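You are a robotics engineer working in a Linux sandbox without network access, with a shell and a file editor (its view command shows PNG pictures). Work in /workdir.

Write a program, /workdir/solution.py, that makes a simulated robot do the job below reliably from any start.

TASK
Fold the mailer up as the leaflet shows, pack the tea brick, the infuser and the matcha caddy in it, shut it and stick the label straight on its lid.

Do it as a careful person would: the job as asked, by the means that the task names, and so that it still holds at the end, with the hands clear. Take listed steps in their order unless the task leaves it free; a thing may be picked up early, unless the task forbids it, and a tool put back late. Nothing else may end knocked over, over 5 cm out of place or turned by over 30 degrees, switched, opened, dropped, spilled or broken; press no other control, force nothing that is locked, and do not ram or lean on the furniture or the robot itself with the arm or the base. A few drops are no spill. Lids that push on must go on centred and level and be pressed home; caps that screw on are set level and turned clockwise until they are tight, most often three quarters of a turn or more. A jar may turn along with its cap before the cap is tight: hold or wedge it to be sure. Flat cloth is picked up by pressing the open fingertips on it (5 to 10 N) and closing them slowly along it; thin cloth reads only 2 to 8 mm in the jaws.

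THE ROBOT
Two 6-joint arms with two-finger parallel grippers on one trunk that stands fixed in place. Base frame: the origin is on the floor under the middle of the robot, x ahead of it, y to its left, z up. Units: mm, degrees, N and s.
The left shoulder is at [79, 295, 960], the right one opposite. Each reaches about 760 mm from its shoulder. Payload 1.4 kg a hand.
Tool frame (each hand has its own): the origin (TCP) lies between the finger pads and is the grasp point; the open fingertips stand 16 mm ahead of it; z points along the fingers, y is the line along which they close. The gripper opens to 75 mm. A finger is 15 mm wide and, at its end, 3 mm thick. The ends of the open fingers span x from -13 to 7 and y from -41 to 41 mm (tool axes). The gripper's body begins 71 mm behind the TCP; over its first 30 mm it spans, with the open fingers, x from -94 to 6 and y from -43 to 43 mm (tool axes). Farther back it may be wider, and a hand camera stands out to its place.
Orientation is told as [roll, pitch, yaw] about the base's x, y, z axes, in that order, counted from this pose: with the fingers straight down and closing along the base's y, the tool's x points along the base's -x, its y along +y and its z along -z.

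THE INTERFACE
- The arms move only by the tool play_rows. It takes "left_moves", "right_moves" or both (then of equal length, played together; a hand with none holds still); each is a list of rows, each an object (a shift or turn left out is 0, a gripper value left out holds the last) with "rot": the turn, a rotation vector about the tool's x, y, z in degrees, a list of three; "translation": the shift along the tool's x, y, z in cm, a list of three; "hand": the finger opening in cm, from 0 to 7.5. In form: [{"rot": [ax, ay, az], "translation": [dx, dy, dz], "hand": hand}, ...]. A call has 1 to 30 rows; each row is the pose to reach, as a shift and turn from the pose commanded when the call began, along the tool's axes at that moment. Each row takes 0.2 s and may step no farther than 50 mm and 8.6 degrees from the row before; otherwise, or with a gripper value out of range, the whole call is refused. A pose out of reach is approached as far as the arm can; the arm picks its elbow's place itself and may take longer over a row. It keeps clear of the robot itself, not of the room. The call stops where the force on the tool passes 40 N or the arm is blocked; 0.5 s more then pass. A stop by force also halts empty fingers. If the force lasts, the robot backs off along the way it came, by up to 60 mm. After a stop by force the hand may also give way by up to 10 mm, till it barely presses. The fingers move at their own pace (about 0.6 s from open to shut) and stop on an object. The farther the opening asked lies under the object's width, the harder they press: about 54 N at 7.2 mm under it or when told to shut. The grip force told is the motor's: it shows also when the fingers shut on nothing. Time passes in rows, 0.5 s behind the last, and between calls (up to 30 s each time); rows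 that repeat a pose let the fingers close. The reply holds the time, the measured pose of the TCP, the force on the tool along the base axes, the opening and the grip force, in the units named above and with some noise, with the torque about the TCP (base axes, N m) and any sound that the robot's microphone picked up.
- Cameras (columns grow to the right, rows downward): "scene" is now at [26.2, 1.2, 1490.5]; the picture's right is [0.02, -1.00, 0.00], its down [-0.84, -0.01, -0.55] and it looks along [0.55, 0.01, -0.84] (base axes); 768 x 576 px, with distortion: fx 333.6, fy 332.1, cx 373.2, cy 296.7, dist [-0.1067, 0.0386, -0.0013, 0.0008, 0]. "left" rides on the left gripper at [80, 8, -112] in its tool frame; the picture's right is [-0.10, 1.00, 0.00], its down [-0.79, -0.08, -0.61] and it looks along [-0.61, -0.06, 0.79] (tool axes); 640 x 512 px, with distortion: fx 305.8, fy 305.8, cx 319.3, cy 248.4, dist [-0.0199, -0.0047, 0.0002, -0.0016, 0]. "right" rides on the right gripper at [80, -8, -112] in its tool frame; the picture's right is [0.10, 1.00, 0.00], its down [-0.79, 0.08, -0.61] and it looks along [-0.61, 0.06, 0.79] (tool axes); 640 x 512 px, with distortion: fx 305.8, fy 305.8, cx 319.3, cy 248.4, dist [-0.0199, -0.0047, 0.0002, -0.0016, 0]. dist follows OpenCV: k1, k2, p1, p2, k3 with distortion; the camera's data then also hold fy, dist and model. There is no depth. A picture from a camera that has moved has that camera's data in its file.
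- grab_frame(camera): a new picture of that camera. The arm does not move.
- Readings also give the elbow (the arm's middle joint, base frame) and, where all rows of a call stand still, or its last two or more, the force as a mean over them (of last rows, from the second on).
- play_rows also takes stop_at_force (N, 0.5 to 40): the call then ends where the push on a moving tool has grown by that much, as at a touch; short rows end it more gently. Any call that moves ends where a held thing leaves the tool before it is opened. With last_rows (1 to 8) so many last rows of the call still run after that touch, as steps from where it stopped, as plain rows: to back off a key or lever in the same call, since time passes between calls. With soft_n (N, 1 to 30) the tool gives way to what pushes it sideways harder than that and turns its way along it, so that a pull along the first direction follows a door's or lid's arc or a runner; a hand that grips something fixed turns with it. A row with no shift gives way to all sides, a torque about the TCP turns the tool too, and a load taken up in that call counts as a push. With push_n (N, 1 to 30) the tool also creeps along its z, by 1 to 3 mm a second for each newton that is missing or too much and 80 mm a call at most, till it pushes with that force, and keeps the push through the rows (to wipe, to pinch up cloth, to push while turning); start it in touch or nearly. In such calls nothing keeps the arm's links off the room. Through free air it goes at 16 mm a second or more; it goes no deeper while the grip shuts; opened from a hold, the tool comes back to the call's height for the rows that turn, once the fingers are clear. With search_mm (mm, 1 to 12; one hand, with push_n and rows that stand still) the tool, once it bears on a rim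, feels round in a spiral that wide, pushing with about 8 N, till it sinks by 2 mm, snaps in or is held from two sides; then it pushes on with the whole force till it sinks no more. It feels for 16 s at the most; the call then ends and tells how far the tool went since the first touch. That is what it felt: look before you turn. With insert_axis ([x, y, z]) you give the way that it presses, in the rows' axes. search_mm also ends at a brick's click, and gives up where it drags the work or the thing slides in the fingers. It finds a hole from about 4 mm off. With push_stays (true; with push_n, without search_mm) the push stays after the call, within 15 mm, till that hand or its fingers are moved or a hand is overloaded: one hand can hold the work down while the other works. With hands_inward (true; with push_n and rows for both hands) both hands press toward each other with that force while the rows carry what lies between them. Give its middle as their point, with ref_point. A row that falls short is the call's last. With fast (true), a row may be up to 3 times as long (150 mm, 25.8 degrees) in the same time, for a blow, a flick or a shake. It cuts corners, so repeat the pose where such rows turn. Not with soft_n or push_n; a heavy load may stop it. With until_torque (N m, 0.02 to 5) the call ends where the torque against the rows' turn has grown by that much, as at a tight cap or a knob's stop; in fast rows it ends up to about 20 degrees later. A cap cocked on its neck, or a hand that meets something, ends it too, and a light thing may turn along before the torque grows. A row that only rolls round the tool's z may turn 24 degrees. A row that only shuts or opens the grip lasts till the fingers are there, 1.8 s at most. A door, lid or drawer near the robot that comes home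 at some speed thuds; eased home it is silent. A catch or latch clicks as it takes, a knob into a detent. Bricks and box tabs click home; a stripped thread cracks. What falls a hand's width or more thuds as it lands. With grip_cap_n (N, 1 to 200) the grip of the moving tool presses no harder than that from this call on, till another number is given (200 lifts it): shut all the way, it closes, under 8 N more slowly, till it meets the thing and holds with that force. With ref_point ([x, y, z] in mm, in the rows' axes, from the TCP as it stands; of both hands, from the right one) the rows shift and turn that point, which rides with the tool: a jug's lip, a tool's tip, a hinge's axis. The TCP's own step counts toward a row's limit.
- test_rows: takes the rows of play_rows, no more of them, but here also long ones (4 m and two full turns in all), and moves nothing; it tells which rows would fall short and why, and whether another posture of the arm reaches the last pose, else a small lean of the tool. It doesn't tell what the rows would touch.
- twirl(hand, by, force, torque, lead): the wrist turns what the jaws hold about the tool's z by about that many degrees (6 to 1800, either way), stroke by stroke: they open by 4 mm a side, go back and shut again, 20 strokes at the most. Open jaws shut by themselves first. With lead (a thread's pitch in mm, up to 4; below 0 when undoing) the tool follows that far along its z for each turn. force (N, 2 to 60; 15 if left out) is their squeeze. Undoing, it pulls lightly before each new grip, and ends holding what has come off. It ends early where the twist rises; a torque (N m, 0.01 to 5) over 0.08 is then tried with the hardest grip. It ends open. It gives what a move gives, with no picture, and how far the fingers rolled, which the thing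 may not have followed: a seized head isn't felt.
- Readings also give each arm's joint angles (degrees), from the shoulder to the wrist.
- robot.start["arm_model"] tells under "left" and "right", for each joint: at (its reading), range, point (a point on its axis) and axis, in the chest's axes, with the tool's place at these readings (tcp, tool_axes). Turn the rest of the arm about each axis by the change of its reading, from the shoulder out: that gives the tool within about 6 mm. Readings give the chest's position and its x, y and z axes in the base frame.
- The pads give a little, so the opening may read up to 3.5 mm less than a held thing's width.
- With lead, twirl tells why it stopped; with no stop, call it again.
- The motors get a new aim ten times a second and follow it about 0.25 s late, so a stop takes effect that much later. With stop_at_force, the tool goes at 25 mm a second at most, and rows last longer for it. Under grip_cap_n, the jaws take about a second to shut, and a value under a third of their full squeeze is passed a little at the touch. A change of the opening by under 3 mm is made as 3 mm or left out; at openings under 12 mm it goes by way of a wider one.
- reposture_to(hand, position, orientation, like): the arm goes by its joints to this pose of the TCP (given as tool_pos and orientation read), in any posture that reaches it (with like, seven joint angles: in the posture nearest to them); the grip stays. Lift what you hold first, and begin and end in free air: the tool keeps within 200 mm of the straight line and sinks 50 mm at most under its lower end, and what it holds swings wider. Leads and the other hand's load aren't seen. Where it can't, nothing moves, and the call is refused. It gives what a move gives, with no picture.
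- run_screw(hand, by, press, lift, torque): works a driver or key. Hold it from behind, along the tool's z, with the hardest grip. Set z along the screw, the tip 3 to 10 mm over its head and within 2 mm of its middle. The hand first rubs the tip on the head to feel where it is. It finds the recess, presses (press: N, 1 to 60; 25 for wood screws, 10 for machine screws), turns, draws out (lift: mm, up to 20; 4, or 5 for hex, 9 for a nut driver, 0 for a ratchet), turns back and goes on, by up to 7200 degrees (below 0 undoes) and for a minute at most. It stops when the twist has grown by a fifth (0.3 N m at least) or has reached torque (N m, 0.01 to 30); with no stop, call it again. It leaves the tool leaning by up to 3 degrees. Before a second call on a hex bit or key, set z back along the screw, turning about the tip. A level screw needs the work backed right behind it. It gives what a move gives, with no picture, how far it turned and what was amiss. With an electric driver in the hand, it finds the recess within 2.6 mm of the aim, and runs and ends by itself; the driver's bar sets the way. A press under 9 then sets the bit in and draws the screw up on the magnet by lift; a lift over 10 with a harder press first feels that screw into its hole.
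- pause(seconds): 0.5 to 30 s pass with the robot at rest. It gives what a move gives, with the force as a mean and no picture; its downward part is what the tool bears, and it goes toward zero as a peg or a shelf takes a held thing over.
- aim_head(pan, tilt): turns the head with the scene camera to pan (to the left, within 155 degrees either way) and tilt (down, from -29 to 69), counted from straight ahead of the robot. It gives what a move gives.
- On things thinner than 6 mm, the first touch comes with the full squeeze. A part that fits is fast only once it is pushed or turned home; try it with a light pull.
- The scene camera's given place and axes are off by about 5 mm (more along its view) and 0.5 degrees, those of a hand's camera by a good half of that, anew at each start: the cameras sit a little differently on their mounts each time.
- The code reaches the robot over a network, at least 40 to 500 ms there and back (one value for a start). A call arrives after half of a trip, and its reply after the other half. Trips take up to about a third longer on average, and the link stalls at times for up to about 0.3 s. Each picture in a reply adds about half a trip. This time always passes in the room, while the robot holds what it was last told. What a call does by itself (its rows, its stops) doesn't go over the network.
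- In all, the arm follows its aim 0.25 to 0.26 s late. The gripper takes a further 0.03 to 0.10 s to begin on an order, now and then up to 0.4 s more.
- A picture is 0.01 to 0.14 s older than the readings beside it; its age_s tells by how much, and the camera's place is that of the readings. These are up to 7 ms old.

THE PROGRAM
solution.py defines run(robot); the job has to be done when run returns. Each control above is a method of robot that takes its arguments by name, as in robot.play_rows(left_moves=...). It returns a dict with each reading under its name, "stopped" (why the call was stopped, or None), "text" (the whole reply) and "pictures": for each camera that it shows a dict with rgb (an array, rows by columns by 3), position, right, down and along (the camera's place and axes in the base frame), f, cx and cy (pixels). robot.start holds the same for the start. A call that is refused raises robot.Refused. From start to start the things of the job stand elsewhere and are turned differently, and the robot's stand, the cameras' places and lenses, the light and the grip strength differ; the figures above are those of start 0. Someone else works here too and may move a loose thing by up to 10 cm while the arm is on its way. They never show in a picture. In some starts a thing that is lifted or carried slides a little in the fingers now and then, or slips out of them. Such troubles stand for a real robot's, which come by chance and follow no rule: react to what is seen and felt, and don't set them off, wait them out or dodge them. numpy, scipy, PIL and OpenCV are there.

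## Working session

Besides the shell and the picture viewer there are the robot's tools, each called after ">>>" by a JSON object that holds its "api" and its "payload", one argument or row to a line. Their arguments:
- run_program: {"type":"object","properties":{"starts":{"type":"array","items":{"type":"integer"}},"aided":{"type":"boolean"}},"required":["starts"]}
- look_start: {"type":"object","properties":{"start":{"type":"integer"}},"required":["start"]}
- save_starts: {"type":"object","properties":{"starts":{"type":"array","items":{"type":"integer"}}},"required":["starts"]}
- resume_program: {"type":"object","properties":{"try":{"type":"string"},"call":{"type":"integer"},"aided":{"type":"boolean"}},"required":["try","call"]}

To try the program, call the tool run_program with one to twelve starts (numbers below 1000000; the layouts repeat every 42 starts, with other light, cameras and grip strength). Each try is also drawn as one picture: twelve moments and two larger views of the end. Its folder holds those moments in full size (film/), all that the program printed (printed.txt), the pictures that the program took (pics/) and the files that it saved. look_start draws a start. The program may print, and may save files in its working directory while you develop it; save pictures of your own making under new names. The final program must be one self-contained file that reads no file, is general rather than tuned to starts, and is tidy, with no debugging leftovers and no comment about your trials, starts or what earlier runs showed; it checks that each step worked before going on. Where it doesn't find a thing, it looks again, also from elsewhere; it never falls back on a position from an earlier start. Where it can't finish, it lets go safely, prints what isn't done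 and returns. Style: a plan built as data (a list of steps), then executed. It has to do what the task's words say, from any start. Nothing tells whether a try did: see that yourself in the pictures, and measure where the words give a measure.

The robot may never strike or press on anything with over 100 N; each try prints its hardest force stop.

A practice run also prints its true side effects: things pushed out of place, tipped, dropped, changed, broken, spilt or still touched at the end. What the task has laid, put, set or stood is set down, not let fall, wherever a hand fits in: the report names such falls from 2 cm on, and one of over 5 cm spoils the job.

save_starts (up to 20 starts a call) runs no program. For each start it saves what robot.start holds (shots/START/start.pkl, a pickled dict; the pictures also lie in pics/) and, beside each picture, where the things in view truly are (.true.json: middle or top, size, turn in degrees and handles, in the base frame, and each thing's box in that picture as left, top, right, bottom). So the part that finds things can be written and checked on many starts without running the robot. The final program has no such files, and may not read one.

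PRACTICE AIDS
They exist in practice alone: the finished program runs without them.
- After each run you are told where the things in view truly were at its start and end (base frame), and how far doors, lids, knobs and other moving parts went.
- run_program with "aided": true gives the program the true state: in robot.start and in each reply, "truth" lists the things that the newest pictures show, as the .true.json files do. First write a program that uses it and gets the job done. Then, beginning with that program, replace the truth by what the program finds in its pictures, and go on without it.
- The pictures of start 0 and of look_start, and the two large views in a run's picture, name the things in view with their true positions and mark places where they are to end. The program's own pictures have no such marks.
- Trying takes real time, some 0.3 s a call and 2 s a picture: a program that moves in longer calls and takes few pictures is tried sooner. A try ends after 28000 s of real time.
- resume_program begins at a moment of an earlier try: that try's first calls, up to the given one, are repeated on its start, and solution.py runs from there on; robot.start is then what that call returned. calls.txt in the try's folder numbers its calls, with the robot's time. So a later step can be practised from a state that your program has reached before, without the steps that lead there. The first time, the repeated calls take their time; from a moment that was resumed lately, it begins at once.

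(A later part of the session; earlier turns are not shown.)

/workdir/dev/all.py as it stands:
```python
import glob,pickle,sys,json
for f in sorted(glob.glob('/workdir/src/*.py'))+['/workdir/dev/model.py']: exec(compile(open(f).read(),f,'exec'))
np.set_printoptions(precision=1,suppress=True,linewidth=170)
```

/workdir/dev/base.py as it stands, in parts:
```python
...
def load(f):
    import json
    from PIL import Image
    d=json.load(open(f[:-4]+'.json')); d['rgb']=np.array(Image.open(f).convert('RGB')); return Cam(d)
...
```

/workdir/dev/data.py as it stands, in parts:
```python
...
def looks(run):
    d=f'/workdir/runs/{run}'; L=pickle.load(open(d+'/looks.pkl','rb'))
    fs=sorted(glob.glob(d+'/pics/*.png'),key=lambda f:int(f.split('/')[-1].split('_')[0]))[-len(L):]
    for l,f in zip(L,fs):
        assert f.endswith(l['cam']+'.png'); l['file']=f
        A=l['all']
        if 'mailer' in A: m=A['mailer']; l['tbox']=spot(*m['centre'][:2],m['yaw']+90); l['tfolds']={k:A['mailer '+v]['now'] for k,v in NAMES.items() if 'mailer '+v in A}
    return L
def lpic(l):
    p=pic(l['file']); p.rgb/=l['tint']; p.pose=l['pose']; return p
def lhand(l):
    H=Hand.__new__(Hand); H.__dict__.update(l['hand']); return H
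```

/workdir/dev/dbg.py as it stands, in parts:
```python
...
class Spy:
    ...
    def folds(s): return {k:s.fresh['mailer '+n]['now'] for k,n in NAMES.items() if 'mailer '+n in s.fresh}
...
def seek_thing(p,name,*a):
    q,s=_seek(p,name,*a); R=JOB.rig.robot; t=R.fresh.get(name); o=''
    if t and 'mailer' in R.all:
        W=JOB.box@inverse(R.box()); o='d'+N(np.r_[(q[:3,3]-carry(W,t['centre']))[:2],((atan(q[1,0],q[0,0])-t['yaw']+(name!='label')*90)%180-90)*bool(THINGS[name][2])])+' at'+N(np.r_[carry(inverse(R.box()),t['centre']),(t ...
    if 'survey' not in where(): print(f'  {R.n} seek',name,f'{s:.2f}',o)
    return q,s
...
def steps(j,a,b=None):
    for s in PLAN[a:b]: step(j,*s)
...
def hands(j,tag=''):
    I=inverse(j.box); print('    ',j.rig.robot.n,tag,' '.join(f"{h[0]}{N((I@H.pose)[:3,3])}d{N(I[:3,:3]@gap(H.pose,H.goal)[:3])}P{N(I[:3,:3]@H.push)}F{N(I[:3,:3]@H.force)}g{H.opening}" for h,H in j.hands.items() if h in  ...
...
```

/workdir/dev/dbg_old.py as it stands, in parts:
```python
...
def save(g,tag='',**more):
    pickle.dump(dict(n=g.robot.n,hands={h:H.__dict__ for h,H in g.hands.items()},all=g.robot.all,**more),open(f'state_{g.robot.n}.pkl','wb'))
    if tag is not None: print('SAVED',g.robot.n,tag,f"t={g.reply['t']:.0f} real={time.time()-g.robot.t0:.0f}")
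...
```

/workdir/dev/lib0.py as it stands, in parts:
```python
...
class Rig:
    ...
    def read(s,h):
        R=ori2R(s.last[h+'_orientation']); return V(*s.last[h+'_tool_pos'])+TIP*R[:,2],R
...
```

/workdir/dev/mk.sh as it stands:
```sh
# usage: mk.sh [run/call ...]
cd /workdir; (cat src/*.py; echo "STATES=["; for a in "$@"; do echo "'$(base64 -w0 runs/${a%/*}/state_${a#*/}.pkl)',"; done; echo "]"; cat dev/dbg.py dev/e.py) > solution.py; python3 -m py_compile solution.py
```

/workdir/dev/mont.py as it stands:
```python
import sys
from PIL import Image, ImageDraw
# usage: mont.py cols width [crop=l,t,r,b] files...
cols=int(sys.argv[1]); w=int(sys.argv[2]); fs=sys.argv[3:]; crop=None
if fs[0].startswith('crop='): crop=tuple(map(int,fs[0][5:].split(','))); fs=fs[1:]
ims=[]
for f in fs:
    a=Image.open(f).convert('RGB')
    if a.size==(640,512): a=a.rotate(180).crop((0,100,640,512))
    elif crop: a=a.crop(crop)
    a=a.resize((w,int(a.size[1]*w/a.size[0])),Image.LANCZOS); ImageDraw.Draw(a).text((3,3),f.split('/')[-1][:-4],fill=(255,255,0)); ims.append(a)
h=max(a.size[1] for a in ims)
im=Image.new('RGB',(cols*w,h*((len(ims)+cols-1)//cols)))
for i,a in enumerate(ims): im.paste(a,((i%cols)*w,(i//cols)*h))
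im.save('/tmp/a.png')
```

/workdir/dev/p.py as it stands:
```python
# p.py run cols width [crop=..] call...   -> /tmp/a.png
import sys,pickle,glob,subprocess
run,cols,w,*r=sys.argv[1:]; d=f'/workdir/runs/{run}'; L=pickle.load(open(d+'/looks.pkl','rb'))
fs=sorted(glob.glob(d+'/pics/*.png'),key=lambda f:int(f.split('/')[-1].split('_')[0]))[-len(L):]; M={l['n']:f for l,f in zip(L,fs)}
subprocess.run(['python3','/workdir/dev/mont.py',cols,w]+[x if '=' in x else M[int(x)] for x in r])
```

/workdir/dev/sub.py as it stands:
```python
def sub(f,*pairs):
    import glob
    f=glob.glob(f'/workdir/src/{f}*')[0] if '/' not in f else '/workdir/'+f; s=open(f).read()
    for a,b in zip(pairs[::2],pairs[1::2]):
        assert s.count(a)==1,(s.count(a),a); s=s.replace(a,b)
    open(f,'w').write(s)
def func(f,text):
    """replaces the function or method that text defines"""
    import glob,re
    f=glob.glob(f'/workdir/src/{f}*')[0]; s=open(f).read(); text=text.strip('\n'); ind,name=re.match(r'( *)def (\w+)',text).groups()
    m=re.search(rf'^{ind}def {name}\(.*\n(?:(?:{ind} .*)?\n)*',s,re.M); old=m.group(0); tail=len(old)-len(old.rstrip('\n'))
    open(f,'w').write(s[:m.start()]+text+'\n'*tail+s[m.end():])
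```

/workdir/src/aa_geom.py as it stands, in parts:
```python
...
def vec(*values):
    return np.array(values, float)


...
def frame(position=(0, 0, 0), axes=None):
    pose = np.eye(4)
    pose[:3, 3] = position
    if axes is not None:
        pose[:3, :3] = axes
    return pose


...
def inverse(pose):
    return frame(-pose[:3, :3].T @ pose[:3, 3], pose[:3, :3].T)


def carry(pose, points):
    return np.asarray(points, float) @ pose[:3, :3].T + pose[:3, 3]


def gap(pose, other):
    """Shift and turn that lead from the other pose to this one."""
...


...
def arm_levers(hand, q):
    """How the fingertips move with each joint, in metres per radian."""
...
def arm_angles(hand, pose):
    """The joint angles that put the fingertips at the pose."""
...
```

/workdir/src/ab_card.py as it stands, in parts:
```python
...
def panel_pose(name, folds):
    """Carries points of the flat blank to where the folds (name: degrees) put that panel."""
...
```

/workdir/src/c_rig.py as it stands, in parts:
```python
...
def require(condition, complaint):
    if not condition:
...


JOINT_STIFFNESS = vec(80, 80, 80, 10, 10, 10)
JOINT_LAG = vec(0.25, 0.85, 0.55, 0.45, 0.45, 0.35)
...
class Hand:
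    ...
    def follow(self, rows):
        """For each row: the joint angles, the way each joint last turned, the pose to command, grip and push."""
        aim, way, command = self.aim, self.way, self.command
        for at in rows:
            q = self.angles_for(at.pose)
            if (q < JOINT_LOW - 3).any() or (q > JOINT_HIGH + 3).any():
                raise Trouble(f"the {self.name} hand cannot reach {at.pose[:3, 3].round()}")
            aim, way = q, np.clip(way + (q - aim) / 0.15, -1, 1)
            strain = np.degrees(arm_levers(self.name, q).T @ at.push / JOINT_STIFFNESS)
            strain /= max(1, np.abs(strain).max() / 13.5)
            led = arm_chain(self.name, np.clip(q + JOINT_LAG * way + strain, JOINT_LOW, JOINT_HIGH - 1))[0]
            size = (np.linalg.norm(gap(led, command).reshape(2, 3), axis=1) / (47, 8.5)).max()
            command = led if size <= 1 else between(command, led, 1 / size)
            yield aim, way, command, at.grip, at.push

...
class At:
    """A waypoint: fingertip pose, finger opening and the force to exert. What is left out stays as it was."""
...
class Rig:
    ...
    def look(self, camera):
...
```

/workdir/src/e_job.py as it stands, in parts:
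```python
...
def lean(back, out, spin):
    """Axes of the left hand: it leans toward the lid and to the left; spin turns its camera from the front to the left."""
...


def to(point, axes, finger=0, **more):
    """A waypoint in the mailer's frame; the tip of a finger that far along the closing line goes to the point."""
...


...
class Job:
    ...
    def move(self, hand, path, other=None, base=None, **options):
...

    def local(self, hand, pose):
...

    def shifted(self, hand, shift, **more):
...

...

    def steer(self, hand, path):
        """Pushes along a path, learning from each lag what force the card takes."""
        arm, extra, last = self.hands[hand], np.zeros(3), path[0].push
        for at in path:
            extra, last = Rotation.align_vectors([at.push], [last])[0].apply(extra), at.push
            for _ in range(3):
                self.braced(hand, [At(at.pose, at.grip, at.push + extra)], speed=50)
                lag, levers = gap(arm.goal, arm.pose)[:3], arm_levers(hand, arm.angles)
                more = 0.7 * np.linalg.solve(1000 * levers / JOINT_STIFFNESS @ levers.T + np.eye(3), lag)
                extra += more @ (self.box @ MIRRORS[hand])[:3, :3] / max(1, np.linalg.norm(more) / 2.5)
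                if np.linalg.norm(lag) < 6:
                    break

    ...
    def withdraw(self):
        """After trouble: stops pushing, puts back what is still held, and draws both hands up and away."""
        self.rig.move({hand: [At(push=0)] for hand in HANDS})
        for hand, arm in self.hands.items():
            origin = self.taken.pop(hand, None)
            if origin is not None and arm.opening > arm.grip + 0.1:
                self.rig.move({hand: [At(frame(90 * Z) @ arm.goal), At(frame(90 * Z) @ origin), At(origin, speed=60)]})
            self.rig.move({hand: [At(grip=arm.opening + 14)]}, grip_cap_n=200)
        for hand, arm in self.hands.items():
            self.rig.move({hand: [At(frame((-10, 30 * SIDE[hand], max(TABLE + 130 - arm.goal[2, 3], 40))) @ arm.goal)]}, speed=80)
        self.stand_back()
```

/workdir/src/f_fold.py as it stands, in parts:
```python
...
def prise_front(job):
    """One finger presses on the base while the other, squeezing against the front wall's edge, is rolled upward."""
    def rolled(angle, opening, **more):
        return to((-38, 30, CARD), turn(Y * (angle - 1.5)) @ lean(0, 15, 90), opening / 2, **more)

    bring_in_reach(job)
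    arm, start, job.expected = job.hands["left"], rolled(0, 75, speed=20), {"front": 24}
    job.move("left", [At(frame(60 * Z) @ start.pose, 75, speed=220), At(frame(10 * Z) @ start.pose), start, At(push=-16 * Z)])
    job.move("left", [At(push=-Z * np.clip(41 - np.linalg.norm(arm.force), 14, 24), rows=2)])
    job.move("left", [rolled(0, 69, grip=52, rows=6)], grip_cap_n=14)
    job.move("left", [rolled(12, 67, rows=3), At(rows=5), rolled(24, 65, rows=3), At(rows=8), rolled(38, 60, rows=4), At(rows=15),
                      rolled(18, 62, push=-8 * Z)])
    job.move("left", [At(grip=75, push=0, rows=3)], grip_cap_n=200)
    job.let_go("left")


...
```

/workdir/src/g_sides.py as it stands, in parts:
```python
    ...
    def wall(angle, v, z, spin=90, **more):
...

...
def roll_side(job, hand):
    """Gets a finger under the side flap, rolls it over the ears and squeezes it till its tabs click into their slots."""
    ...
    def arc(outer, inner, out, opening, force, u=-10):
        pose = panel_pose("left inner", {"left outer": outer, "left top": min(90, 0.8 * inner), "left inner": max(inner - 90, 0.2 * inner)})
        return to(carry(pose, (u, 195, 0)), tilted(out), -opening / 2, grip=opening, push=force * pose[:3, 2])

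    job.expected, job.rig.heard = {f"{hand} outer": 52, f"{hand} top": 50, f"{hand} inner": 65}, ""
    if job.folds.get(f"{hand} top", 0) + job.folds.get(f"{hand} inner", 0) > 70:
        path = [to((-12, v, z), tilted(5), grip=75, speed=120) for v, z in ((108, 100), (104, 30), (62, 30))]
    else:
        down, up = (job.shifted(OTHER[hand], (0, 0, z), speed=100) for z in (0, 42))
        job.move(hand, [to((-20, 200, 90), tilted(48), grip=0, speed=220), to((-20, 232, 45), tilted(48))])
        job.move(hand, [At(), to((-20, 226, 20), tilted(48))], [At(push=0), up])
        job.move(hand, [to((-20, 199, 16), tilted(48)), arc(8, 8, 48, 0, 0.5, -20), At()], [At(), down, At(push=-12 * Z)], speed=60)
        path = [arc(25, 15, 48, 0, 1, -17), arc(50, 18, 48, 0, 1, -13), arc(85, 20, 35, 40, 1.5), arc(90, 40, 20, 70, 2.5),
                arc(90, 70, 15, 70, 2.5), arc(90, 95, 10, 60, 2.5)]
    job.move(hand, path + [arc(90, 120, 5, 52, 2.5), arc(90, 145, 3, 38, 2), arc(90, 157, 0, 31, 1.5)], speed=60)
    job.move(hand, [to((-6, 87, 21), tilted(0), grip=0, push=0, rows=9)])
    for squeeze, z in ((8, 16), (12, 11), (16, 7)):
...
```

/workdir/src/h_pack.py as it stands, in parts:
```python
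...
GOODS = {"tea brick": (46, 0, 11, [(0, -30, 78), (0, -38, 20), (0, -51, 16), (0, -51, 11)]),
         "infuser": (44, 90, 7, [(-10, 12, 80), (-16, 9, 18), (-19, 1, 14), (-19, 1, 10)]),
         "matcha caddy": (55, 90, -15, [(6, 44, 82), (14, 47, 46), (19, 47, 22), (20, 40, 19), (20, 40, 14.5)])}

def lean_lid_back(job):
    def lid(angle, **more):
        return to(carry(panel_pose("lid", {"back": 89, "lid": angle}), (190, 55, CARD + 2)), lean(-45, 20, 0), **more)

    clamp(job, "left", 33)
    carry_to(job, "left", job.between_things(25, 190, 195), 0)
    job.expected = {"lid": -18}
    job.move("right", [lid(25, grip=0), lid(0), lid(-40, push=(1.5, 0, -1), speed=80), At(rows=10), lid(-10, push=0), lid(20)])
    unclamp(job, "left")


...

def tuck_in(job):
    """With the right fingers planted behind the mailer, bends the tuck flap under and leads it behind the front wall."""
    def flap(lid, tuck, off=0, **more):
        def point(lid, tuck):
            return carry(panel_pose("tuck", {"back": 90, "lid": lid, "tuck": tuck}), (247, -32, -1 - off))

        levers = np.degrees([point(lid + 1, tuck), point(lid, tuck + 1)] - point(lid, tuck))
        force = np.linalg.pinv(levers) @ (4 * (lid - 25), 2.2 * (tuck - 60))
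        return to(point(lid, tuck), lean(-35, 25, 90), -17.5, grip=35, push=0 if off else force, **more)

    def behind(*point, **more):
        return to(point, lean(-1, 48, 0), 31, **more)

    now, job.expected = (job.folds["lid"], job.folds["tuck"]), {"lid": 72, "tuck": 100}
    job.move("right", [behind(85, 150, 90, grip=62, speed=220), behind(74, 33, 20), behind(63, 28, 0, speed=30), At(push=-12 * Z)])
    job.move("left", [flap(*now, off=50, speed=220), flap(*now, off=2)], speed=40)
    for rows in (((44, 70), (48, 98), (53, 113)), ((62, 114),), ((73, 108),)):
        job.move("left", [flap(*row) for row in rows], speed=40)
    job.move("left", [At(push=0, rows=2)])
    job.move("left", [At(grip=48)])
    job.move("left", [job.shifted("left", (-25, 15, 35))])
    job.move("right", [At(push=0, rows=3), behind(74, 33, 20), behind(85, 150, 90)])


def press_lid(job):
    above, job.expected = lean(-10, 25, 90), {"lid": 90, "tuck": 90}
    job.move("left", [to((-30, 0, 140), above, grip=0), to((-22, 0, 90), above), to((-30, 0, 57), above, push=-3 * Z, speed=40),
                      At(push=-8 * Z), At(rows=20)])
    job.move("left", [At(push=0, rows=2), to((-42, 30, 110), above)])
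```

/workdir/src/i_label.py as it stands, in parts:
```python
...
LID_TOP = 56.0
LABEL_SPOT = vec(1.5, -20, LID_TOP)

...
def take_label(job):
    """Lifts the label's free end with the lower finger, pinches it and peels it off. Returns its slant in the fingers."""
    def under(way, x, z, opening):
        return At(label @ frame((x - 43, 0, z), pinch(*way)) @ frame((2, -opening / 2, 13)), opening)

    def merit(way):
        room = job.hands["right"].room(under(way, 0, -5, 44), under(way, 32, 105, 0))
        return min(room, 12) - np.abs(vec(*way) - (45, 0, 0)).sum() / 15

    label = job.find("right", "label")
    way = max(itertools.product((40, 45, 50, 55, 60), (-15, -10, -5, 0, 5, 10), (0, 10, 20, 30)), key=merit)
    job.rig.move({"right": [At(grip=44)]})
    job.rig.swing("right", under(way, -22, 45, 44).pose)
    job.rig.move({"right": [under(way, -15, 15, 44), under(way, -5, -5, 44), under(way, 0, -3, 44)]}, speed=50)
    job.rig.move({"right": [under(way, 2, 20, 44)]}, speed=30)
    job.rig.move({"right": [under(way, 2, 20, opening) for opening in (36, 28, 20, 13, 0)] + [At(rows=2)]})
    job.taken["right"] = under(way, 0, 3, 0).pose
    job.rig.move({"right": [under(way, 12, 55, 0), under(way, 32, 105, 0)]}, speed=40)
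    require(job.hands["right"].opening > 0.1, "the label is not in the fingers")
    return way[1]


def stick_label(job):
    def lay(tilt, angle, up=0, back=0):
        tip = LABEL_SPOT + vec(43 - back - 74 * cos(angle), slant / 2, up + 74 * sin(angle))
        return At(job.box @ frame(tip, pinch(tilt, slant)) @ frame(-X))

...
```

View /tmp/a.png

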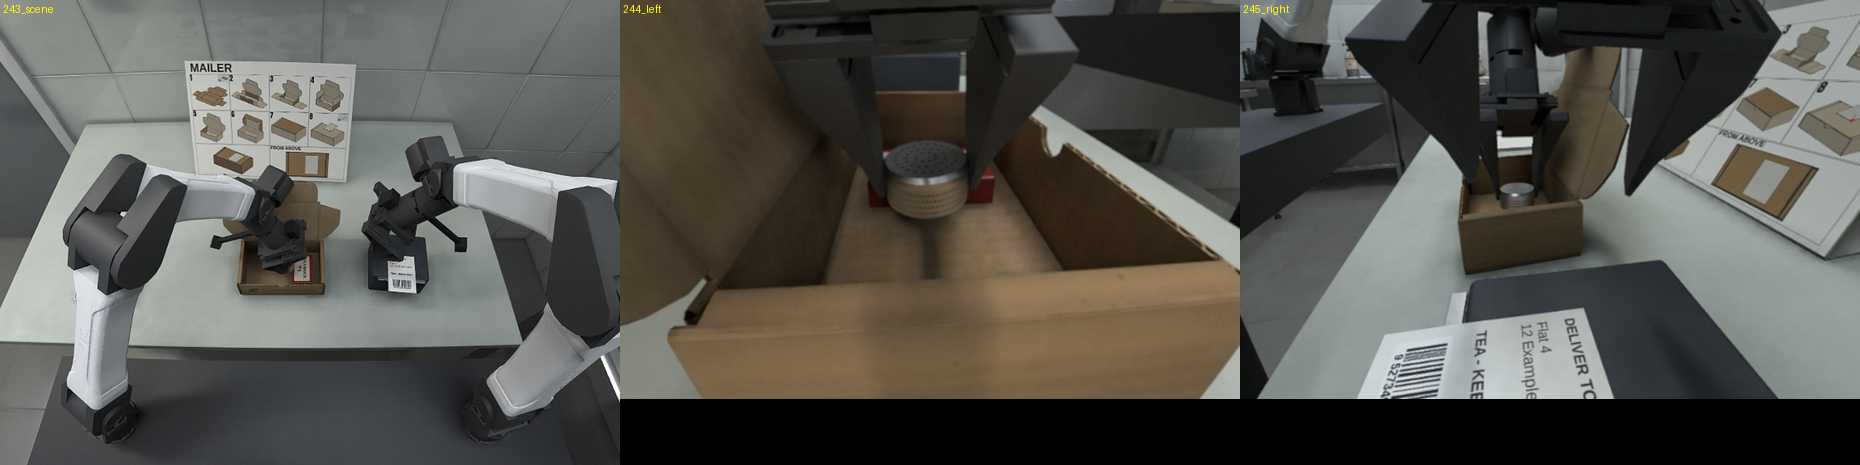

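```bash
cd /workdir && for s in 2 13; do sed -n '/\] t=.* stick_label/,$p' runs/099_start$s/log.txt | cut -c1-170 | head -9; done; sed -n 30,125p src/bc_things.py; sed -n 1,75p src/b_camera.py
```

```text
[331] t=641 stick_label
  333 seek label 0.90 d(-4,-1,0) at(131,-394,75,-6,0)
TROUBLE 339 [('stick_label', 'slant = take_label(job)'), ('take_label', 'require(job.hands["right"].opening > 0.1, "the label is not ')]
     342 after l(-5,199,123)d(1,1,-3)F(-2,-1,0)g74.8 r(125,-395,170)d(0,2,0)F(0,1,-4)g0.0 l=92 box(6,2,0)
Trouble trying to stick the label on: the label is not in the fingers
  352 sight (99,89,62) (399,25,-2) d(-6,-3,0) l=100/92 t=90? lw=97? rw=93? lo=90 ro=90 
  353 seek label 0.31 d(95,85,-89) at(-13,-177,100,-19,82)
[353] t=670 stick_label
  355 seek label 0.23 d(-53,43,-74) at(146,-370,145,26,70)
[332] t=671 stick_label
  334 seek label 0.89 d(-4,2,0) at(36,-341,75,19,0)
TROUBLE 340 [('stick_label', 'slant = take_label(job)'), ('take_label', 'require(job.hands["right"].opening > 0.1, "the label is not ')]
     343 after l(-3,200,124)d(0,1,-2)F(-3,-2,0)g74.6 r(31,-342,172)d(0,0,1)F(0,-1,-2)g0.1 l=92 box(-7,1,0)
Trouble trying to stick the label on: the label is not in the fingers
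  353 sight (99,98,48) (398,21,-1) d(5,-6,0) l=103/92 t=90? lw=98? rw=95? lo=87/90 ro=93/90 
  354 seek label 0.32 d(111,113,-4) at(-29,-204,89,-14,85)
[354] t=703 stick_label
  356 seek label 0.62 d(46,9,-2) at(20,-309,138,4,84)


def votes(mask, rgb):
    """+1 on the thing, -1 on what is light beside it, 0 where something dark may hide it."""
    return np.where(mask, 1, np.where(rgb[..., 0] > 0.45 * np.percentile(rgb[..., 0], 90), -1, 0))


def card_votes(rgb, step):
    return votes(card_colours(rgb)[2], rgb)


def red_votes(rgb, step):
    red, green, blue = cv2.split(rgb)
    return votes(filled((red > 1.2 * green + 8) & (green - blue < 0.2 * (red - blue)), 20 / step), rgb)


def green_votes(rgb, step):
    red, green, blue = cv2.split(rgb)
    return votes(filled((green > 1.08 * red + 2) & (green > 1.15 * blue + 4), 10 / step), rgb)


def steel_votes(rgb, step):
    """Steel is what is grey, yet no part of the wide, evenly lit table or tray."""
    light = rgb.mean(2)
    black = ndimage.binary_opening(light < 0.3 * np.percentile(light, 90), disc(14 / step))
    grey = ~black & (np.ptp(rgb, axis=2) < 0.2 * light + 5)
    patches, _ = ndimage.label(grey & (light > 0.88 * ndimage.grey_closing(light, int(55 / step))))
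    ground = (patches > 0) & (np.bincount(patches.ravel())[patches] * step**2 > 3000)
    others = (red_votes(rgb, step) > 0) | (green_votes(rgb, step) > 0)
    return np.where(black, 0, 2 * closed(grey & ~ground & ~others, 8 / step) - 1)


def paper_votes(rgb, step):
    blue = closed(rgb[..., 2], 9 / step)
    return np.where(blue > 0, np.clip(8 * (blue / np.percentile(blue, 97) - 0.66), -1, 1), 0)


# name: its shape, how it looks, how far it may be turned before it looks the same
THINGS = {"tea brick": (block(76, 46, 19), red_votes, 90), "infuser": (drum(44, 23), steel_votes, 0),
          "matcha caddy": (drum(55, 22), green_votes, 0), "label": (block(86, 58, 0), paper_votes, 90)}
HAUNTS = {name: (420, -320, FEEDER_TOP) if name == "label" else (460, 370, TRAY_FLOOR) for name in THINGS}
FEEDER = block(118, 120, TABLE - FEEDER_TOP) + 40 * X


def chart(picture, middle, half, step):
    """The picture as seen from above, on a level square grid; rows go along x."""
    ticks = step * np.arange(-half, half + 1)
    pixels = picture.project(middle + np.stack(np.meshgrid(ticks, ticks, [0], indexing="ij"), -1)[:, :, 0])
    return cv2.remap(picture.rgb, np.float32(pixels), None, cv2.INTER_LINEAR)


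def seek(picture, parts, looks, pose, reach, twist, step):
    """Slides and turns a thing of convex parts to where it fits best. Returns that pose and a score of up to 1."""
    eye, middle = picture.pose[:3, 3], carry(pose, np.vstack(parts).mean(0))

    def cast(pose):
        rays = [carry(pose, part) - eye for part in parts]
        return [(eye + ray * (middle[2] - eye[2]) / np.minimum(ray[:, 2:], -1) - middle)[:, 1::-1] / step for ray in rays]

    half, spare = int(np.linalg.norm(np.vstack(cast(pose)), axis=1).max() + 20 / step), int(reach / step)
    ground = np.float32(looks(chart(picture, middle, half + spare, step), step))
    trials = []
    for yaw in np.linspace(-twist, twist, 21 if twist else 1):
        turned, inside = pose @ frame(axes=turn(Z * yaw)), np.zeros((2 * half + 1,) * 2, np.float32)
        for corners in cast(turned):
            cv2.fillConvexPoly(inside, cv2.convexHull(np.int32(16 * (corners + half))), 1, shift=4)
        stamp = 2 * inside - cv2.dilate(inside, disc(20 / step))
        _, score, _, (column, row) = cv2.minMaxLoc(cv2.matchTemplate(ground, stamp / np.abs(stamp).sum(), cv2.TM_CCORR))
        trials.append((frame(step * vec(row - spare, column - spare, 0)) @ turned, score))
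    return max(trials, key=lambda trial: trial[1])


def seek_thing(picture, name, pose, reach):
    shape, looks, twist = THINGS[name]
    pose, _ = seek(picture, [shape], looks, pose, reach, twist, 2.5)
    return seek(picture, [shape], looks, pose, 16, twist / 10, 0.8)


def seek_mailer(picture, box, folds):
    parts = [carry(panel_pose(name, folds), np.c_[outline, np.full(len(outline), CARD)])
             for name, (*_, outline) in PANELS.items()]
    box, _ = seek(picture, parts, card_votes, box, 220, 60, 5)
    return seek(picture, parts, card_votes, box, 30, 10, 2.5)


def table_depth(picture):
    """From where to where along x the table is free: its front edge, and the leaflet's foot under its brown drawings."""
    rgb, ticks = chart(picture, vec(550, 0, TABLE), 100, 4), np.arange(150, 951, 4)
    blue = np.percentile(rgb[..., 2], 70, axis=1)
    labels, _ = ndimage.label(closed(card_colours(rgb)[2], 5))
    drawings = (labels > 0) & (labels != 1 + np.bincount(labels.ravel())[1:].argmax())
    behind = ticks[(drawings.sum(1) > 8) & (ticks > 550)]
    return ticks[np.argmax(blue > 0.75 * np.median(blue))], min(behind, default=950) - 35


# ---------------------------------------------------------------- pictures


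class Picture:
    """A picture with its camera; pose holds the camera's right, down and along axes."""

    def __init__(self, data):
        axes = Rotation.from_matrix(np.column_stack([data["right"], data["down"], data["along"]])).as_matrix()
        self.pose = frame(data["position"], axes)
        self.focal = vec(data["f"], data.get("fy", data["f"]))
        self.centre = vec(data["cx"], data["cy"])
        self.dist = np.array(data.get("dist", np.zeros(5)), float)
        self.rgb = np.float32(data["rgb"])

    def outline(self):
        return card_outline(self)

    def placed(self, pose):
        other = copy.copy(self)
        other.pose = pose
        return other

    def project(self, points):
        local = (np.asarray(points, float) - self.pose[:3, 3]) @ self.pose[:3, :3]
        depth = np.maximum(local[..., 2], 1)
        x, y = local[..., 0] / depth, local[..., 1] / depth
        k1, k2, p1, p2, k3 = self.dist
        r = np.minimum(x * x + y * y, 3)
        a, b = np.clip(x, -2, 2), np.clip(y, -2, 2)
        bent = [x * k + 2 * p1 * a * b + p2 * (r + 2 * a * a), y * k + p1 * (r + 2 * b * b) + 2 * p2 * a * b]
        return np.stack(bent, -1) * self.focal + self.centre

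    def rays(self, pixels):
        matrix = np.array([[self.focal[0], 0, self.centre[0]], [0, self.focal[1], self.centre[1]], [0, 0, 1]])
        pixels = np.asarray(pixels, float).reshape(-1, 1, 2)
        flat = cv2.undistortPointsIter(pixels, matrix, self.dist, None, None, (3, 30, 1e-6)).reshape(-1, 2)
        return np.c_[flat, np.ones(len(flat))] @ self.pose[:3, :3].T

    def on_level(self, pixels, height):
        rays = self.rays(pixels)
        return self.pose[:3, 3] + rays * ((height - self.pose[2, 3]) / np.minimum(rays[:, 2], -1e-3))[:, None]

    def shows(self, pixels, border=5):
        return ((pixels > border) & (pixels < vec(*self.rgb.shape[1::-1]) - 1 - border)).all(-1)


def sample(image, pixels):
    return ndimage.map_coordinates(image, [pixels[..., 1], pixels[..., 0]], order=1, mode="nearest")


def table_tint(picture):
    """The colour in which the camera shows the grey table."""
    pixels = picture.project(np.mgrid[350:640:10, -520:530:10, TABLE:TABLE + 1].reshape(3, -1).T)
    columns, rows = np.int32(pixels[picture.shows(pixels)]).T
    colours = picture.rgb[rows, columns]
    light = colours.mean(1)
    grey = (np.ptp(colours, axis=1) < 0.25 * light) & (light > 0.6 * np.percentile(light, 90)) & (colours.max(1) < 250)
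    tint = np.median(np.vstack([colours[grey], np.ones(3)]), 0)
    return tint / tint.mean()


def card_colours(rgb):
    """Brightness, warmth and the mask of brown card."""
    red, green, blue = cv2.split(cv2.GaussianBlur(rgb.astype(np.float32), (0, 0), 0.7))
    light = (red + green + blue) / 3
    warm = red - blue
    mask = (warm > 0.17 * (light + 25)) & (light > 22) & (green > blue + 0.3 * warm) & (green < red)
    return light, warm, mask.astype(np.uint8)


def card_outline(picture):
```

```bash
cd /workdir && python3 dev/p.py 099_start2 3 600 340 341 342; cp /tmp/a.png /tmp/b.png; python3 dev/p.py 099_start13 3 600 341 342 343; python3 -c "
from PIL import Image
a,b=Image.open('/tmp/b.png'),Image.open('/tmp/a.png'); c=Image.new('RGB',(a.width,a.height*2)); c.paste(a,(0,0)); c.paste(b,(0,a.height)); c.save('/tmp/a.png')"
cat > dev/t37.py <<'E'
exec(open('/workdir/dev/data.py').read())
for run,n in (('099_start2',342),('099_start13',343)):
    l=[l for l in looks(run) if l['n']==n][0]; H=lhand(l); t=l['all']['label']; W=l['box']@inverse(l['tbox'])
    print(t, carry(inverse(H.pose)@W,t['centre']))
E
python3 dev/t37.py
```

```text
{'name': 'label', 'centre': [543.0, -371.0, 886.0], 'size': [58.0, 86.0, 0.0], 'yaw': -98.0, 'tilt': 50, 'foot_top_z': [854.0, 919.0]} [-3.5 -1.7 36.4]
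{'name': 'label', 'centre': [442.0, -310.0, 890.0], 'size': [58.0, 86.0, 0.0], 'yaw': -72.0, 'tilt': 49, 'foot_top_z': [857.0, 922.0]} [ 1.8 -1.4 32.9]
```

View /tmp/a.png

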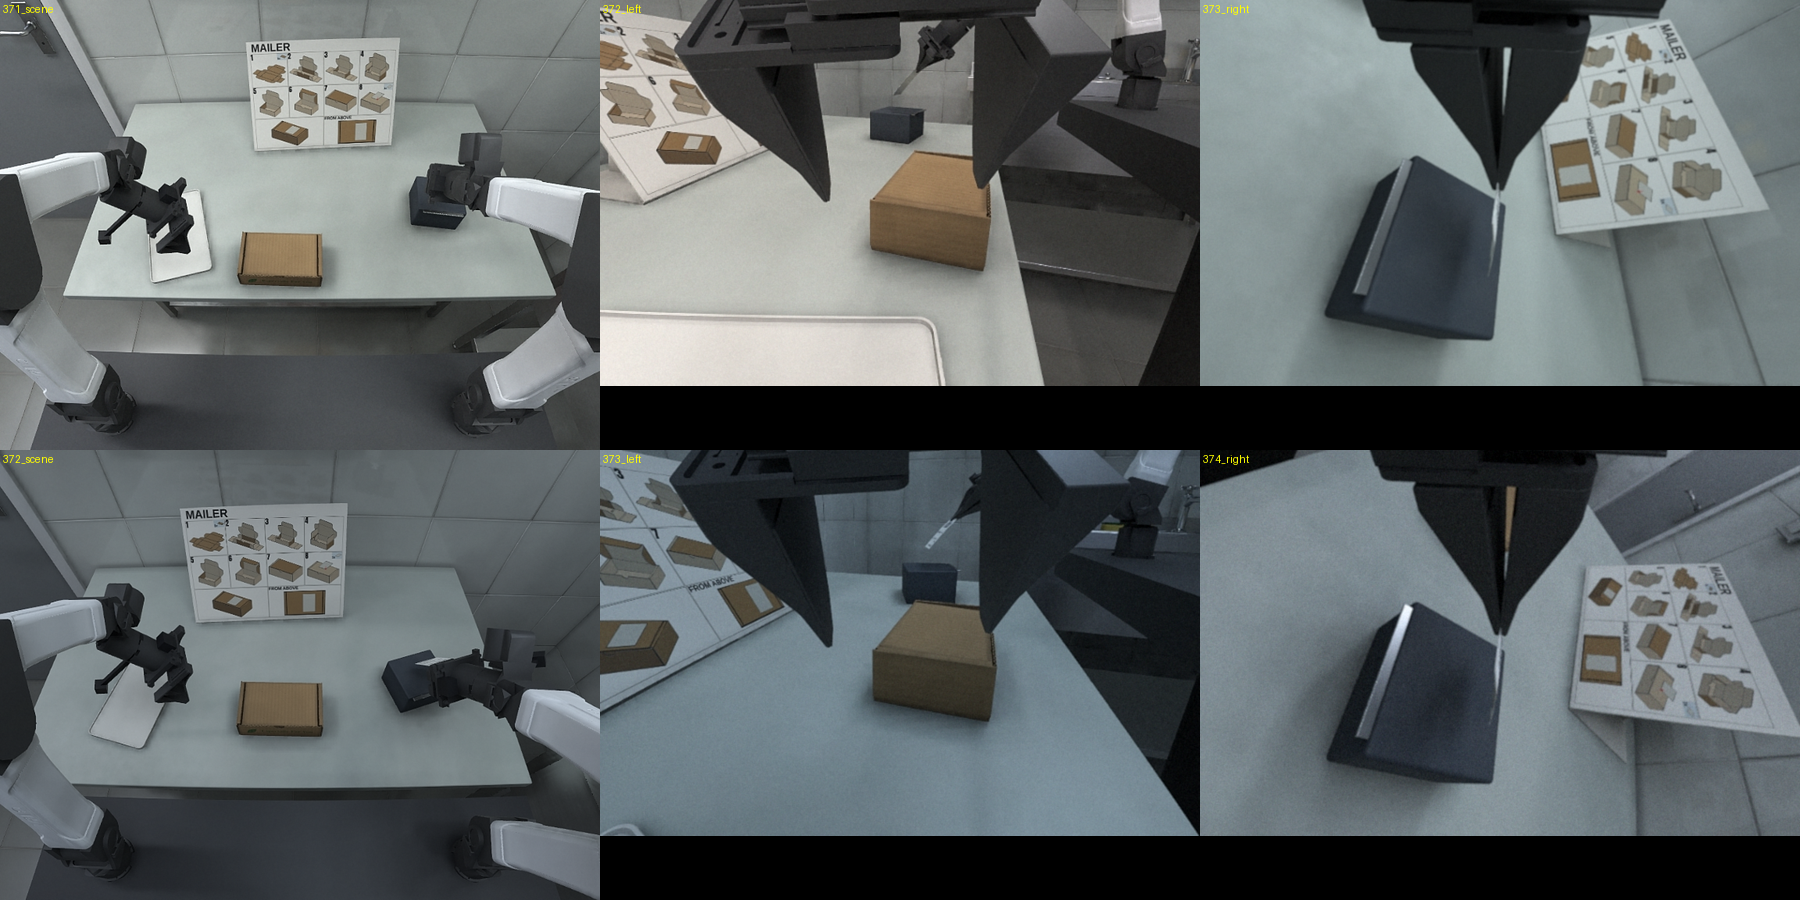

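```bash
cd /workdir && cat > dev/t38.py <<'E'
exec(open('/workdir/dev/data.py').read())
def point(lid,tuck): return carry(panel_pose("tuck", {"back": 90, "lid": lid, "tuck": tuck}), (247, -32, -1))
for run,ns in (('1',(296,298,318,320)),('11',(302,304,324,326)),('4',(311,313,333,335)),('12',(327,329,331)),('15',(301,303,305))):
    for l in looks('099_start'+run):
        if l['n'] in ns:
            S=pickle.load(open(f'runs/099_start{run}/state_{l["n"]}.pkl','rb')); H=lhand(dict(hand=S['hands']['left'])); I=inverse(l['box'])[:3,:3]
            Lv=arm_levers('left',H.angles); tq=JOINT_STIFFNESS*np.radians(arm_angles('left',H.command)-H.angles-JOINT_LAG*H.way); w=1/(JOINT_STIFFNESS*JOINT_LAG)
            F=I@np.linalg.lstsq(Lv.T*w[:,None],tq*w,rcond=None)[0]; a,b=l['tfolds']['lid'],l['tfolds']['tuck']
            lev=np.degrees([point(a+1,b),point(a,b+1)]-point(a,b)); print(run,l['n'],round(a),round(b),'P',(I@H.push).round(1),'F',F.round(1),'M',(lev@F).round(),'model',4*round(a-25),round(2.2*(b-60)),'dq',(H.settled-H.aim).round(1),H.way.round())
E
python3 dev/t38.py
```

```text
1 296 57 98 P [ 3.4 -0.  -2.5] F [ 3.3  0.5 -1.2] M [ 14. 101.] model 128 83 dq [-0.2 -0.   0.5  0.7 -0.8  0. ] [ 1.  1.  1. -1. -1.  1.]
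1 298 64 99 P [ 3.8 -0.  -2.3] F [ 4.7 -0.4 -2.8] M [204. 156.] model 156 85 dq [ 0.1 -0.5  0.5  0.6 -0.3  0.3] [-1.  1.  1. -1.  1. -1.]
1 318 60 91 P [ 3.4 -0.  -2.5] F [ 5.6 -0.9 -3.4] M [205. 190.] model 140 69 dq [ 0.2  0.2 -0.1  2.3 -0.   0.1] [ 1.  1.  1. -1. -1.  1.]
1 320 67 92 P [ 3.8 -0.  -2.3] F [ 5.5 -0.7 -3. ] M [257. 181.] model 168 71 dq [ 0.2 -0.  -0.1  1.6  0.1  0.1] [-1.  1.  1. -1.  0. -0.]
11 302 58 95 P [ 3.4 -0.  -2.5] F [ 4.  -0.1 -1.9] M [ 81. 129.] model 132 78 dq [-0.2  0.1  0.2  1.1 -0.5 -0.3] [ 1.  1.  1. -1. -1.  1.]
11 304 64 97 P [ 3.8 -0.  -2.3] F [ 4.8 -0.6 -2.7] M [203. 158.] model 156 81 dq [ 0.1 -0.4  0.   1.1 -0.1 -0. ] [-1.  1.  1. -1.  1. -1.]
11 324 67 76 P [ 3.4 -0.  -2.5] F [ 4.   0.3 -0.5] M [-18.  96.] model 168 36 dq [ 0.1  0.6  1.2  2.7 -0.6 -0.1] [ 1.  1.  1. -1. -1.  1.]
11 326 68 93 P [ 3.8 -0.  -2.3] F [ 4.6 -0.4 -2.5] M [218. 152.] model 172 73 dq [0.2 0.1 0.2 1.  0.1 0. ] [-0.  1.  1. -1. -0. -0.]
4 311 59 98 P [ 3.4 -0.  -2.5] F [ 3.1  0.7 -0.6] M [-26.  87.] model 136 84 dq [-0.2  0.3  0.5  0.8 -0.9 -0.2] [ 1.  1.  1. -1. -1.  1.]
4 313 64 99 P [ 3.8 -0.  -2.3] F [ 5.7 -1.2 -3.6] M [274. 192.] model 156 85 dq [-0.  -0.5  0.1  1.3 -0.  -0.1] [-1.  1.  1. -1.  1. -1.]
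4 333 68 80 P [ 3.4 -0.  -2.5] F [0.5 1.  2.9] M [-349.  -37.] model 172 44 dq [ 0.1  1.1  1.1  1.7 -0.3 -0.2] [ 1.  1.  1. -1. -1.  1.]
4 335 70 89 P [ 3.8 -0.  -2.3] F [ 3.4  0.  -0.8] M [58. 99.] model 180 64 dq [ 0.3  0.3  0.4  1.3 -0.1  0. ] [-1.  1.  1. -1.  0. -0.]
12 327 57 104 P [ 3.4 -0.  -2.5] F [ 2.7  0.7 -0.1] M [-71.  74.] model 128 97 dq [-0.   0.4  0.2  0.6 -0.9 -0.2] [ 1.  1.  1. -1. -1.  1.]
12 329 65 105 P [ 3.8 -0.  -2.3] F [ 4.2 -0.2 -2.2] M [157. 132.] model 160 100 dq [ 0.1  0.   0.1  0.7 -0.2  0.2] [-1.  1.  1. -1.  1. -1.]
12 331 76 102 P [ 3.5 -0.  -1.9] F [ 4.  -0.5 -2.7] M [309. 124.] model 204 93 dq [ 0.1 -0.  -0.   0.3  0.4  0.2] [-1.  1.  1. -1.  1. -1.]
15 301 60 99 P [ 3.4 -0.  -2.5] F [ 3.8 -0.  -1.6] M [ 65. 119.] model 140 86 dq [-0.2  0.7  0.1  1.2 -0.5 -0.2] [ 1.  1.  1. -1. -1.  1.]
15 303 64 101 P [ 3.8 -0.  -2.3] F [ 5.9 -1.5 -4.5] M [367. 205.] model 156 91 dq [-0.1 -0.2  0.   1.1  0.6  0. ] [-1.  1.  1. -1.  1. -1.]
15 305 76 104 P [ 3.5 -0.  -1.9] F [ 5.6 -1.9 -5.7] M [626. 175.] model 204 96 dq [-0.1  0.3 -0.1  0.   1.7  0.2] [-1.  1.  1. -1.  1. -1.]
```

```bash
cd /workdir && cat > /tmp/e.py <<'E'
exec(open('/workdir/dev/sub.py').read())
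func('h_','''
def tuck_in(job):
    """With the right fingers planted behind the mailer, bends the tuck flap under and leads it behind the front wall."""
    def flap(lid, tuck, off=0, **more):
        def point(lid, tuck):
            return carry(panel_pose("tuck", {"back": 90, "lid": lid, "tuck": tuck}), (247, -32, -1 - off))

        levers = np.degrees([point(lid + 1, tuck), point(lid, tuck + 1)] - point(lid, tuck))
        force = np.linalg.pinv(levers) @ (4 * (lid - 25), 2.8 * (tuck - 58))
        return to(point(lid, tuck), lean(-35, 25, 90), -17.5, grip=35, push=0 if off else force, **more)

    def behind(*point, **more):
        return to(point, lean(-1, 48, 0), 31, **more)

    arm, now, job.expected = job.hands["left"], (job.folds["lid"], job.folds["tuck"]), {"lid": 72, "tuck": 100}
    job.move("right", [behind(85, 150, 90, grip=62, speed=220), behind(74, 33, 20), behind(63, 28, 0, speed=30), At(push=-12 * Z)])
    job.move("left", [flap(*now, off=50, speed=220), flap(*now, off=2)], speed=40)
    slack = job.local("right", job.hands["right"].pose)[0, 3] - 62
    for further in (slack, 3, 3):
        job.box = job.box @ frame(further * X)
        job.steer("left", [flap(46, 85), flap(52, 113), flap(61, 114)], 4)
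        job.move("left", [flap(73, 108)], speed=40)
        if gap(arm.pose, arm.goal)[2] < 8:
            job.move("left", [At(push=0, rows=2)])
            job.move("left", [At(grip=48)])
            job.move("left", [job.shifted("left", (-25, 15, 35))])
            break
        job.move("left", [flap(52, 108)], speed=40)
    else:
        job.move("left", [flap(*now), flap(*now, off=50)], speed=40)
    job.move("right", [At(push=0, rows=3), behind(74, 33, 20), behind(85, 150, 90)])
''')
sub('e_','def steer(self, hand, path):','def steer(self, hand, path, near=6):','np.linalg.norm(lag) < 6','np.linalg.norm(lag) < near',
 'origin is not None and arm.opening > arm.grip + 0.1','origin is not None and (arm.grip == 0 or arm.opening > arm.grip + 1)')
sub('c_rig','''            strain = np.degrees(arm_levers(self.name, q).T @ at.push / JOINT_STIFFNESS)
            strain /= max(1, np.abs(strain).max() / 13.5)
''','''            levers = arm_levers(self.name, q)
            strain = np.degrees(levers.T @ at.push / JOINT_STIFFNESS)
            strain /= max(1, np.abs(strain).max() / 13.5, np.linalg.norm(levers @ np.radians(strain)) / 0.138)
''')
sub('h_','(44, 90, 7, [(-10, 12, 80), (-16, 9, 18), (-19, 1, 14), (-19, 1, 10)])','(44, 83, 2, [(-9, 12, 80), (-12, 9, 18), (-15, -1, 14), (-15, -1, 10)])','(20, 40, 19), (20, 40, 14.5)','(20, 39, 19), (20, 39, 14.5)','lid(-40, push','lid(-43, push')
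sub('i_','''    require(job.hands["right"].opening > 0.1, "the label is not in the fingers")
''','''    require(seek_thing(job.rig.look("right"), "label", label, 5)[1] < 0.6, "the label has stayed on its feeder")
''','vec(1.5, -20, LID_TOP)','vec(0, -20, LID_TOP)','vec(43 - back','vec(40.5 - back')
sub('f_','''    job.move("left", [At(push=-Z * np.clip(41 - np.linalg.norm(arm.force), 14, 24), rows=2)])
    job.move("left", [rolled(0, 69, grip=52, rows=6)], grip_cap_n=14)
''','''    job.move("left", [rolled(0, 69, grip=52, rows=6)], grip_cap_n=10)
    job.move("left", [At(push=-Z * np.clip(41 - np.linalg.norm(arm.force), 14, 24), rows=2)])
''','rolled(18, 62, push=-8 * Z)])','rolled(18, 62, push=-8 * Z)], grip_cap_n=14)')
sub('g_','(0, 0, z), speed=100) for z in (0, 42))','(0, 0, z), speed=70) for z in (0, 42))')
E
python3 /tmp/e.py; cat > dev/t39.py <<'E'
exec(open('/workdir/dev/data.py').read())
for f in ('099_start6/state_93','099_start8/state_83','099_start15/state_89','099_start6/state_85'):
    H=pickle.load(open(f'runs/{f}.pkl','rb'))['hands']['right']; Lv=arm_levers('right',H['aim']); print(np.linalg.norm(Lv@(Lv.T@H['push']/JOINT_STIFFNESS)))
for run,n in (('099_start2',342),('099_start13',343)):
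    l=[l for l in looks(run) if l['n']==n][0]; lab=pickle.load(open(f'runs/{run}/state_{n}.pkl','rb'))['job']['places']['label']; print(seek_thing(lpic(l),'label',lab,5)[1])
E
python3 dev/t39.py; grep -A3 "^163 " runs/099_start12/calls.txt | cut -c1-200; grep "NOTE 164" runs/099_start12/log.txt
```

```text
0.1617291436195091
0.15951234638428544
0.1508898529224719
0.1454933465203883
-0.04012848809361458
-0.008770501241087914
163 335.8 s play_rows
164 337.9 s play_rows
165 338.7 s reposture_to
166 339.5 s reposture_to
   NOTE 164 ['stopped in row 8 (left hand): the force on the tool passed its limit at 40 N (the readings are from after the stop); the commanded pose is now the mea']
```

```bash
cd /workdir && sed -i 's|/ 0.138)|/ 0.147)|' src/c_rig.py && cat > dev/e.py <<'E'
ATTEMPTS=1
PEEK=[('roll_side',('scene','hand'))]
def go(j):
    roll_side(j,'right')
E
ls runs/099_start7/state_1[6-9]*; python3 - <<'E'
import pickle
L=pickle.load(open('/workdir/runs/099_start7/looks.pkl','rb'))
print([(l['n'],l['cam']) for l in L if 180<l['n']<200])
E
```

```text
runs/099_start7/state_180.pkl
[(184, 'scene'), (185, 'right'), (193, 'scene'), (194, 'right')]
```

```bash
cd /workdir && cat > dev/e.py <<'E'
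ATTEMPTS=1
PEEK=[('roll_side',('scene','hand'))]
def go(j): steps(j,9,10)
E
sh dev/mk.sh 099_start7/180
```

```text
(no output)
```

>>> {"api": "resume_program", "payload": {
  "try": "099_start7",
  "call": 180,
  "aided": true
}}

```text
start 7: the program ran to its end; ended at 446 s after 52 calls; force stops 2, the hardest at 40 N; side effects: none; picture: runs/100_start7/film.png
truly, at the start (base frame, mm): mailer middle [458.0, 55.0, 741.0], turned -111.0 degrees; tea brick middle [517.0, 420.0, 755.0], turned -91.0 degrees; mailer inside top [462.0, 53.0, 743.0], turned -111.0 degrees; infuser middle [600.0, 416.0, 757.0], turned -95.0 degrees; matcha caddy middle [439.0, 436.0, 757.0], turned -95.0 degrees; label middle [519.0, -245.0, 815.0], turned -115.0 degrees; mailer right front ear middle [341.0, -22.0, 741.0], turned to -0.0 degrees (shut 90.0, open 0.0); mailer right wall top middle [403.0, -87.0, 741.0], turned to 0.0 degrees (shut 90.0, open 0.0); mailer right inner wall middle [392.0, -115.0, 741.0], turned to 0.0 degrees (shut 90.0, open 0.0); mailer left front ear middle [423.0, 191.0, 741.0], turned to -0.0 degrees (shut 90.0, open 0.0); mailer right outer wall middle [414.0, -58.0, 741.0], turned to -0.0 degrees (shut 90.0, open 0.0); mailer front wall middle [381.0, 85.0, 741.0], turned to 0.0 degrees (shut 90.0, open 0.0); order tray middle [523.0, 423.0, 744.0], turned -95.0 degrees; mailer left inner wall middle [523.0, 225.0, 741.0], turned to 0.0 degrees (shut 90.0, open 0.0); mailer left wall top middle [512.0, 197.0, 741.0], turned to 0.0 degrees (shut 90.0, open 0.0); mailer right back ear middle [493.0, -81.0, 741.0], turned to 0.0 degrees (shut 90.0, open 0.0)
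truly, at the end (base frame, mm): mailer middle [399.0, 173.0, 741.0], turned -92.0 degrees; tea brick middle [517.0, 420.0, 755.0], turned -91.0 degrees; mailer inside top [403.0, 173.0, 743.0], turned -92.0 degrees; infuser middle [600.0, 416.0, 757.0], turned -95.0 degrees; matcha caddy middle [439.0, 436.0, 757.0], turned -95.0 degrees; label middle [519.0, -245.0, 815.0], turned -115.0 degrees; mailer left lid wing middle [459.0, 273.0, 852.0], turned to 6.1 degrees (shut 90.0, open 0.0); mailer left wall top middle [402.0, 263.0, 797.0], turned to 80.1 degrees (shut 90.0, open 0.0); mailer right lid wing middle [454.0, 69.0, 851.0], turned to 0.1 degrees (shut 90.0, open 0.0); mailer right wall top middle [395.0, 46.0, 788.0], turned to 51.7 degrees (shut 90.0, open 0.0); mailer right inner wall middle [396.0, 70.0, 805.0], turned to 45.2 degrees (shut 90.0, open 0.0); mailer left outer wall middle [402.0, 266.0, 769.0], turned to 89.6 degrees (shut 90.0, open 0.0); mailer left inner wall middle [402.0, 259.0, 771.0], turned to 99.1 degrees (shut 90.0, open 0.0); mailer left back ear middle [434.0, 262.0, 768.0], turned to 89.5 degrees (shut 90.0, open 0.0); mailer right outer wall middle [395.0, 62.0, 763.0], turned to 51.7 degrees (shut 90.0, open 0.0); mailer right back ear middle [428.0, 81.0, 768.0], turned to 89.1 degrees (shut 90.0, open 0.0)
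truly, parts that move: mailer right front ear turns from 90 (shut) to 0 (open) degrees: -0 at the start, -7.7 to 153.6 on the way, 88.7 at the end; mailer right wall top turns from 90 (shut) to 0 (open) degrees: 0 at the start, 0 to 98.4 on the way, 51.7 at the end; mailer right inner wall turns from 90 (shut) to 0 (open) degrees: 0 at the start, 0 to 78.7 on the way, 45.2 at the end; mailer left front ear turns from 90 (shut) to 0 (open) degrees: -0 at the start, -7.7 to 154.3 on the way, 89.5 at the end; mailer right outer wall turns from 90 (shut) to 0 (open) degrees: -0 at the start, -0.1 to 90.5 on the way, 51.7 at the end; mailer front wall turns from 90 (shut) to 0 (open) degrees: 0 at the start, 0 to 138.7 on the way, 90 at the end; mailer left inner wall turns from 90 (shut) to 0 (open) degrees: 0 at the start, 0 to 106.3 on the way, 99.1 at the end; mailer left wall top turns from 90 (shut) to 0 (open) degrees: 0 at the start, 0 to 98.1 on the way, 80.1 at the end
```

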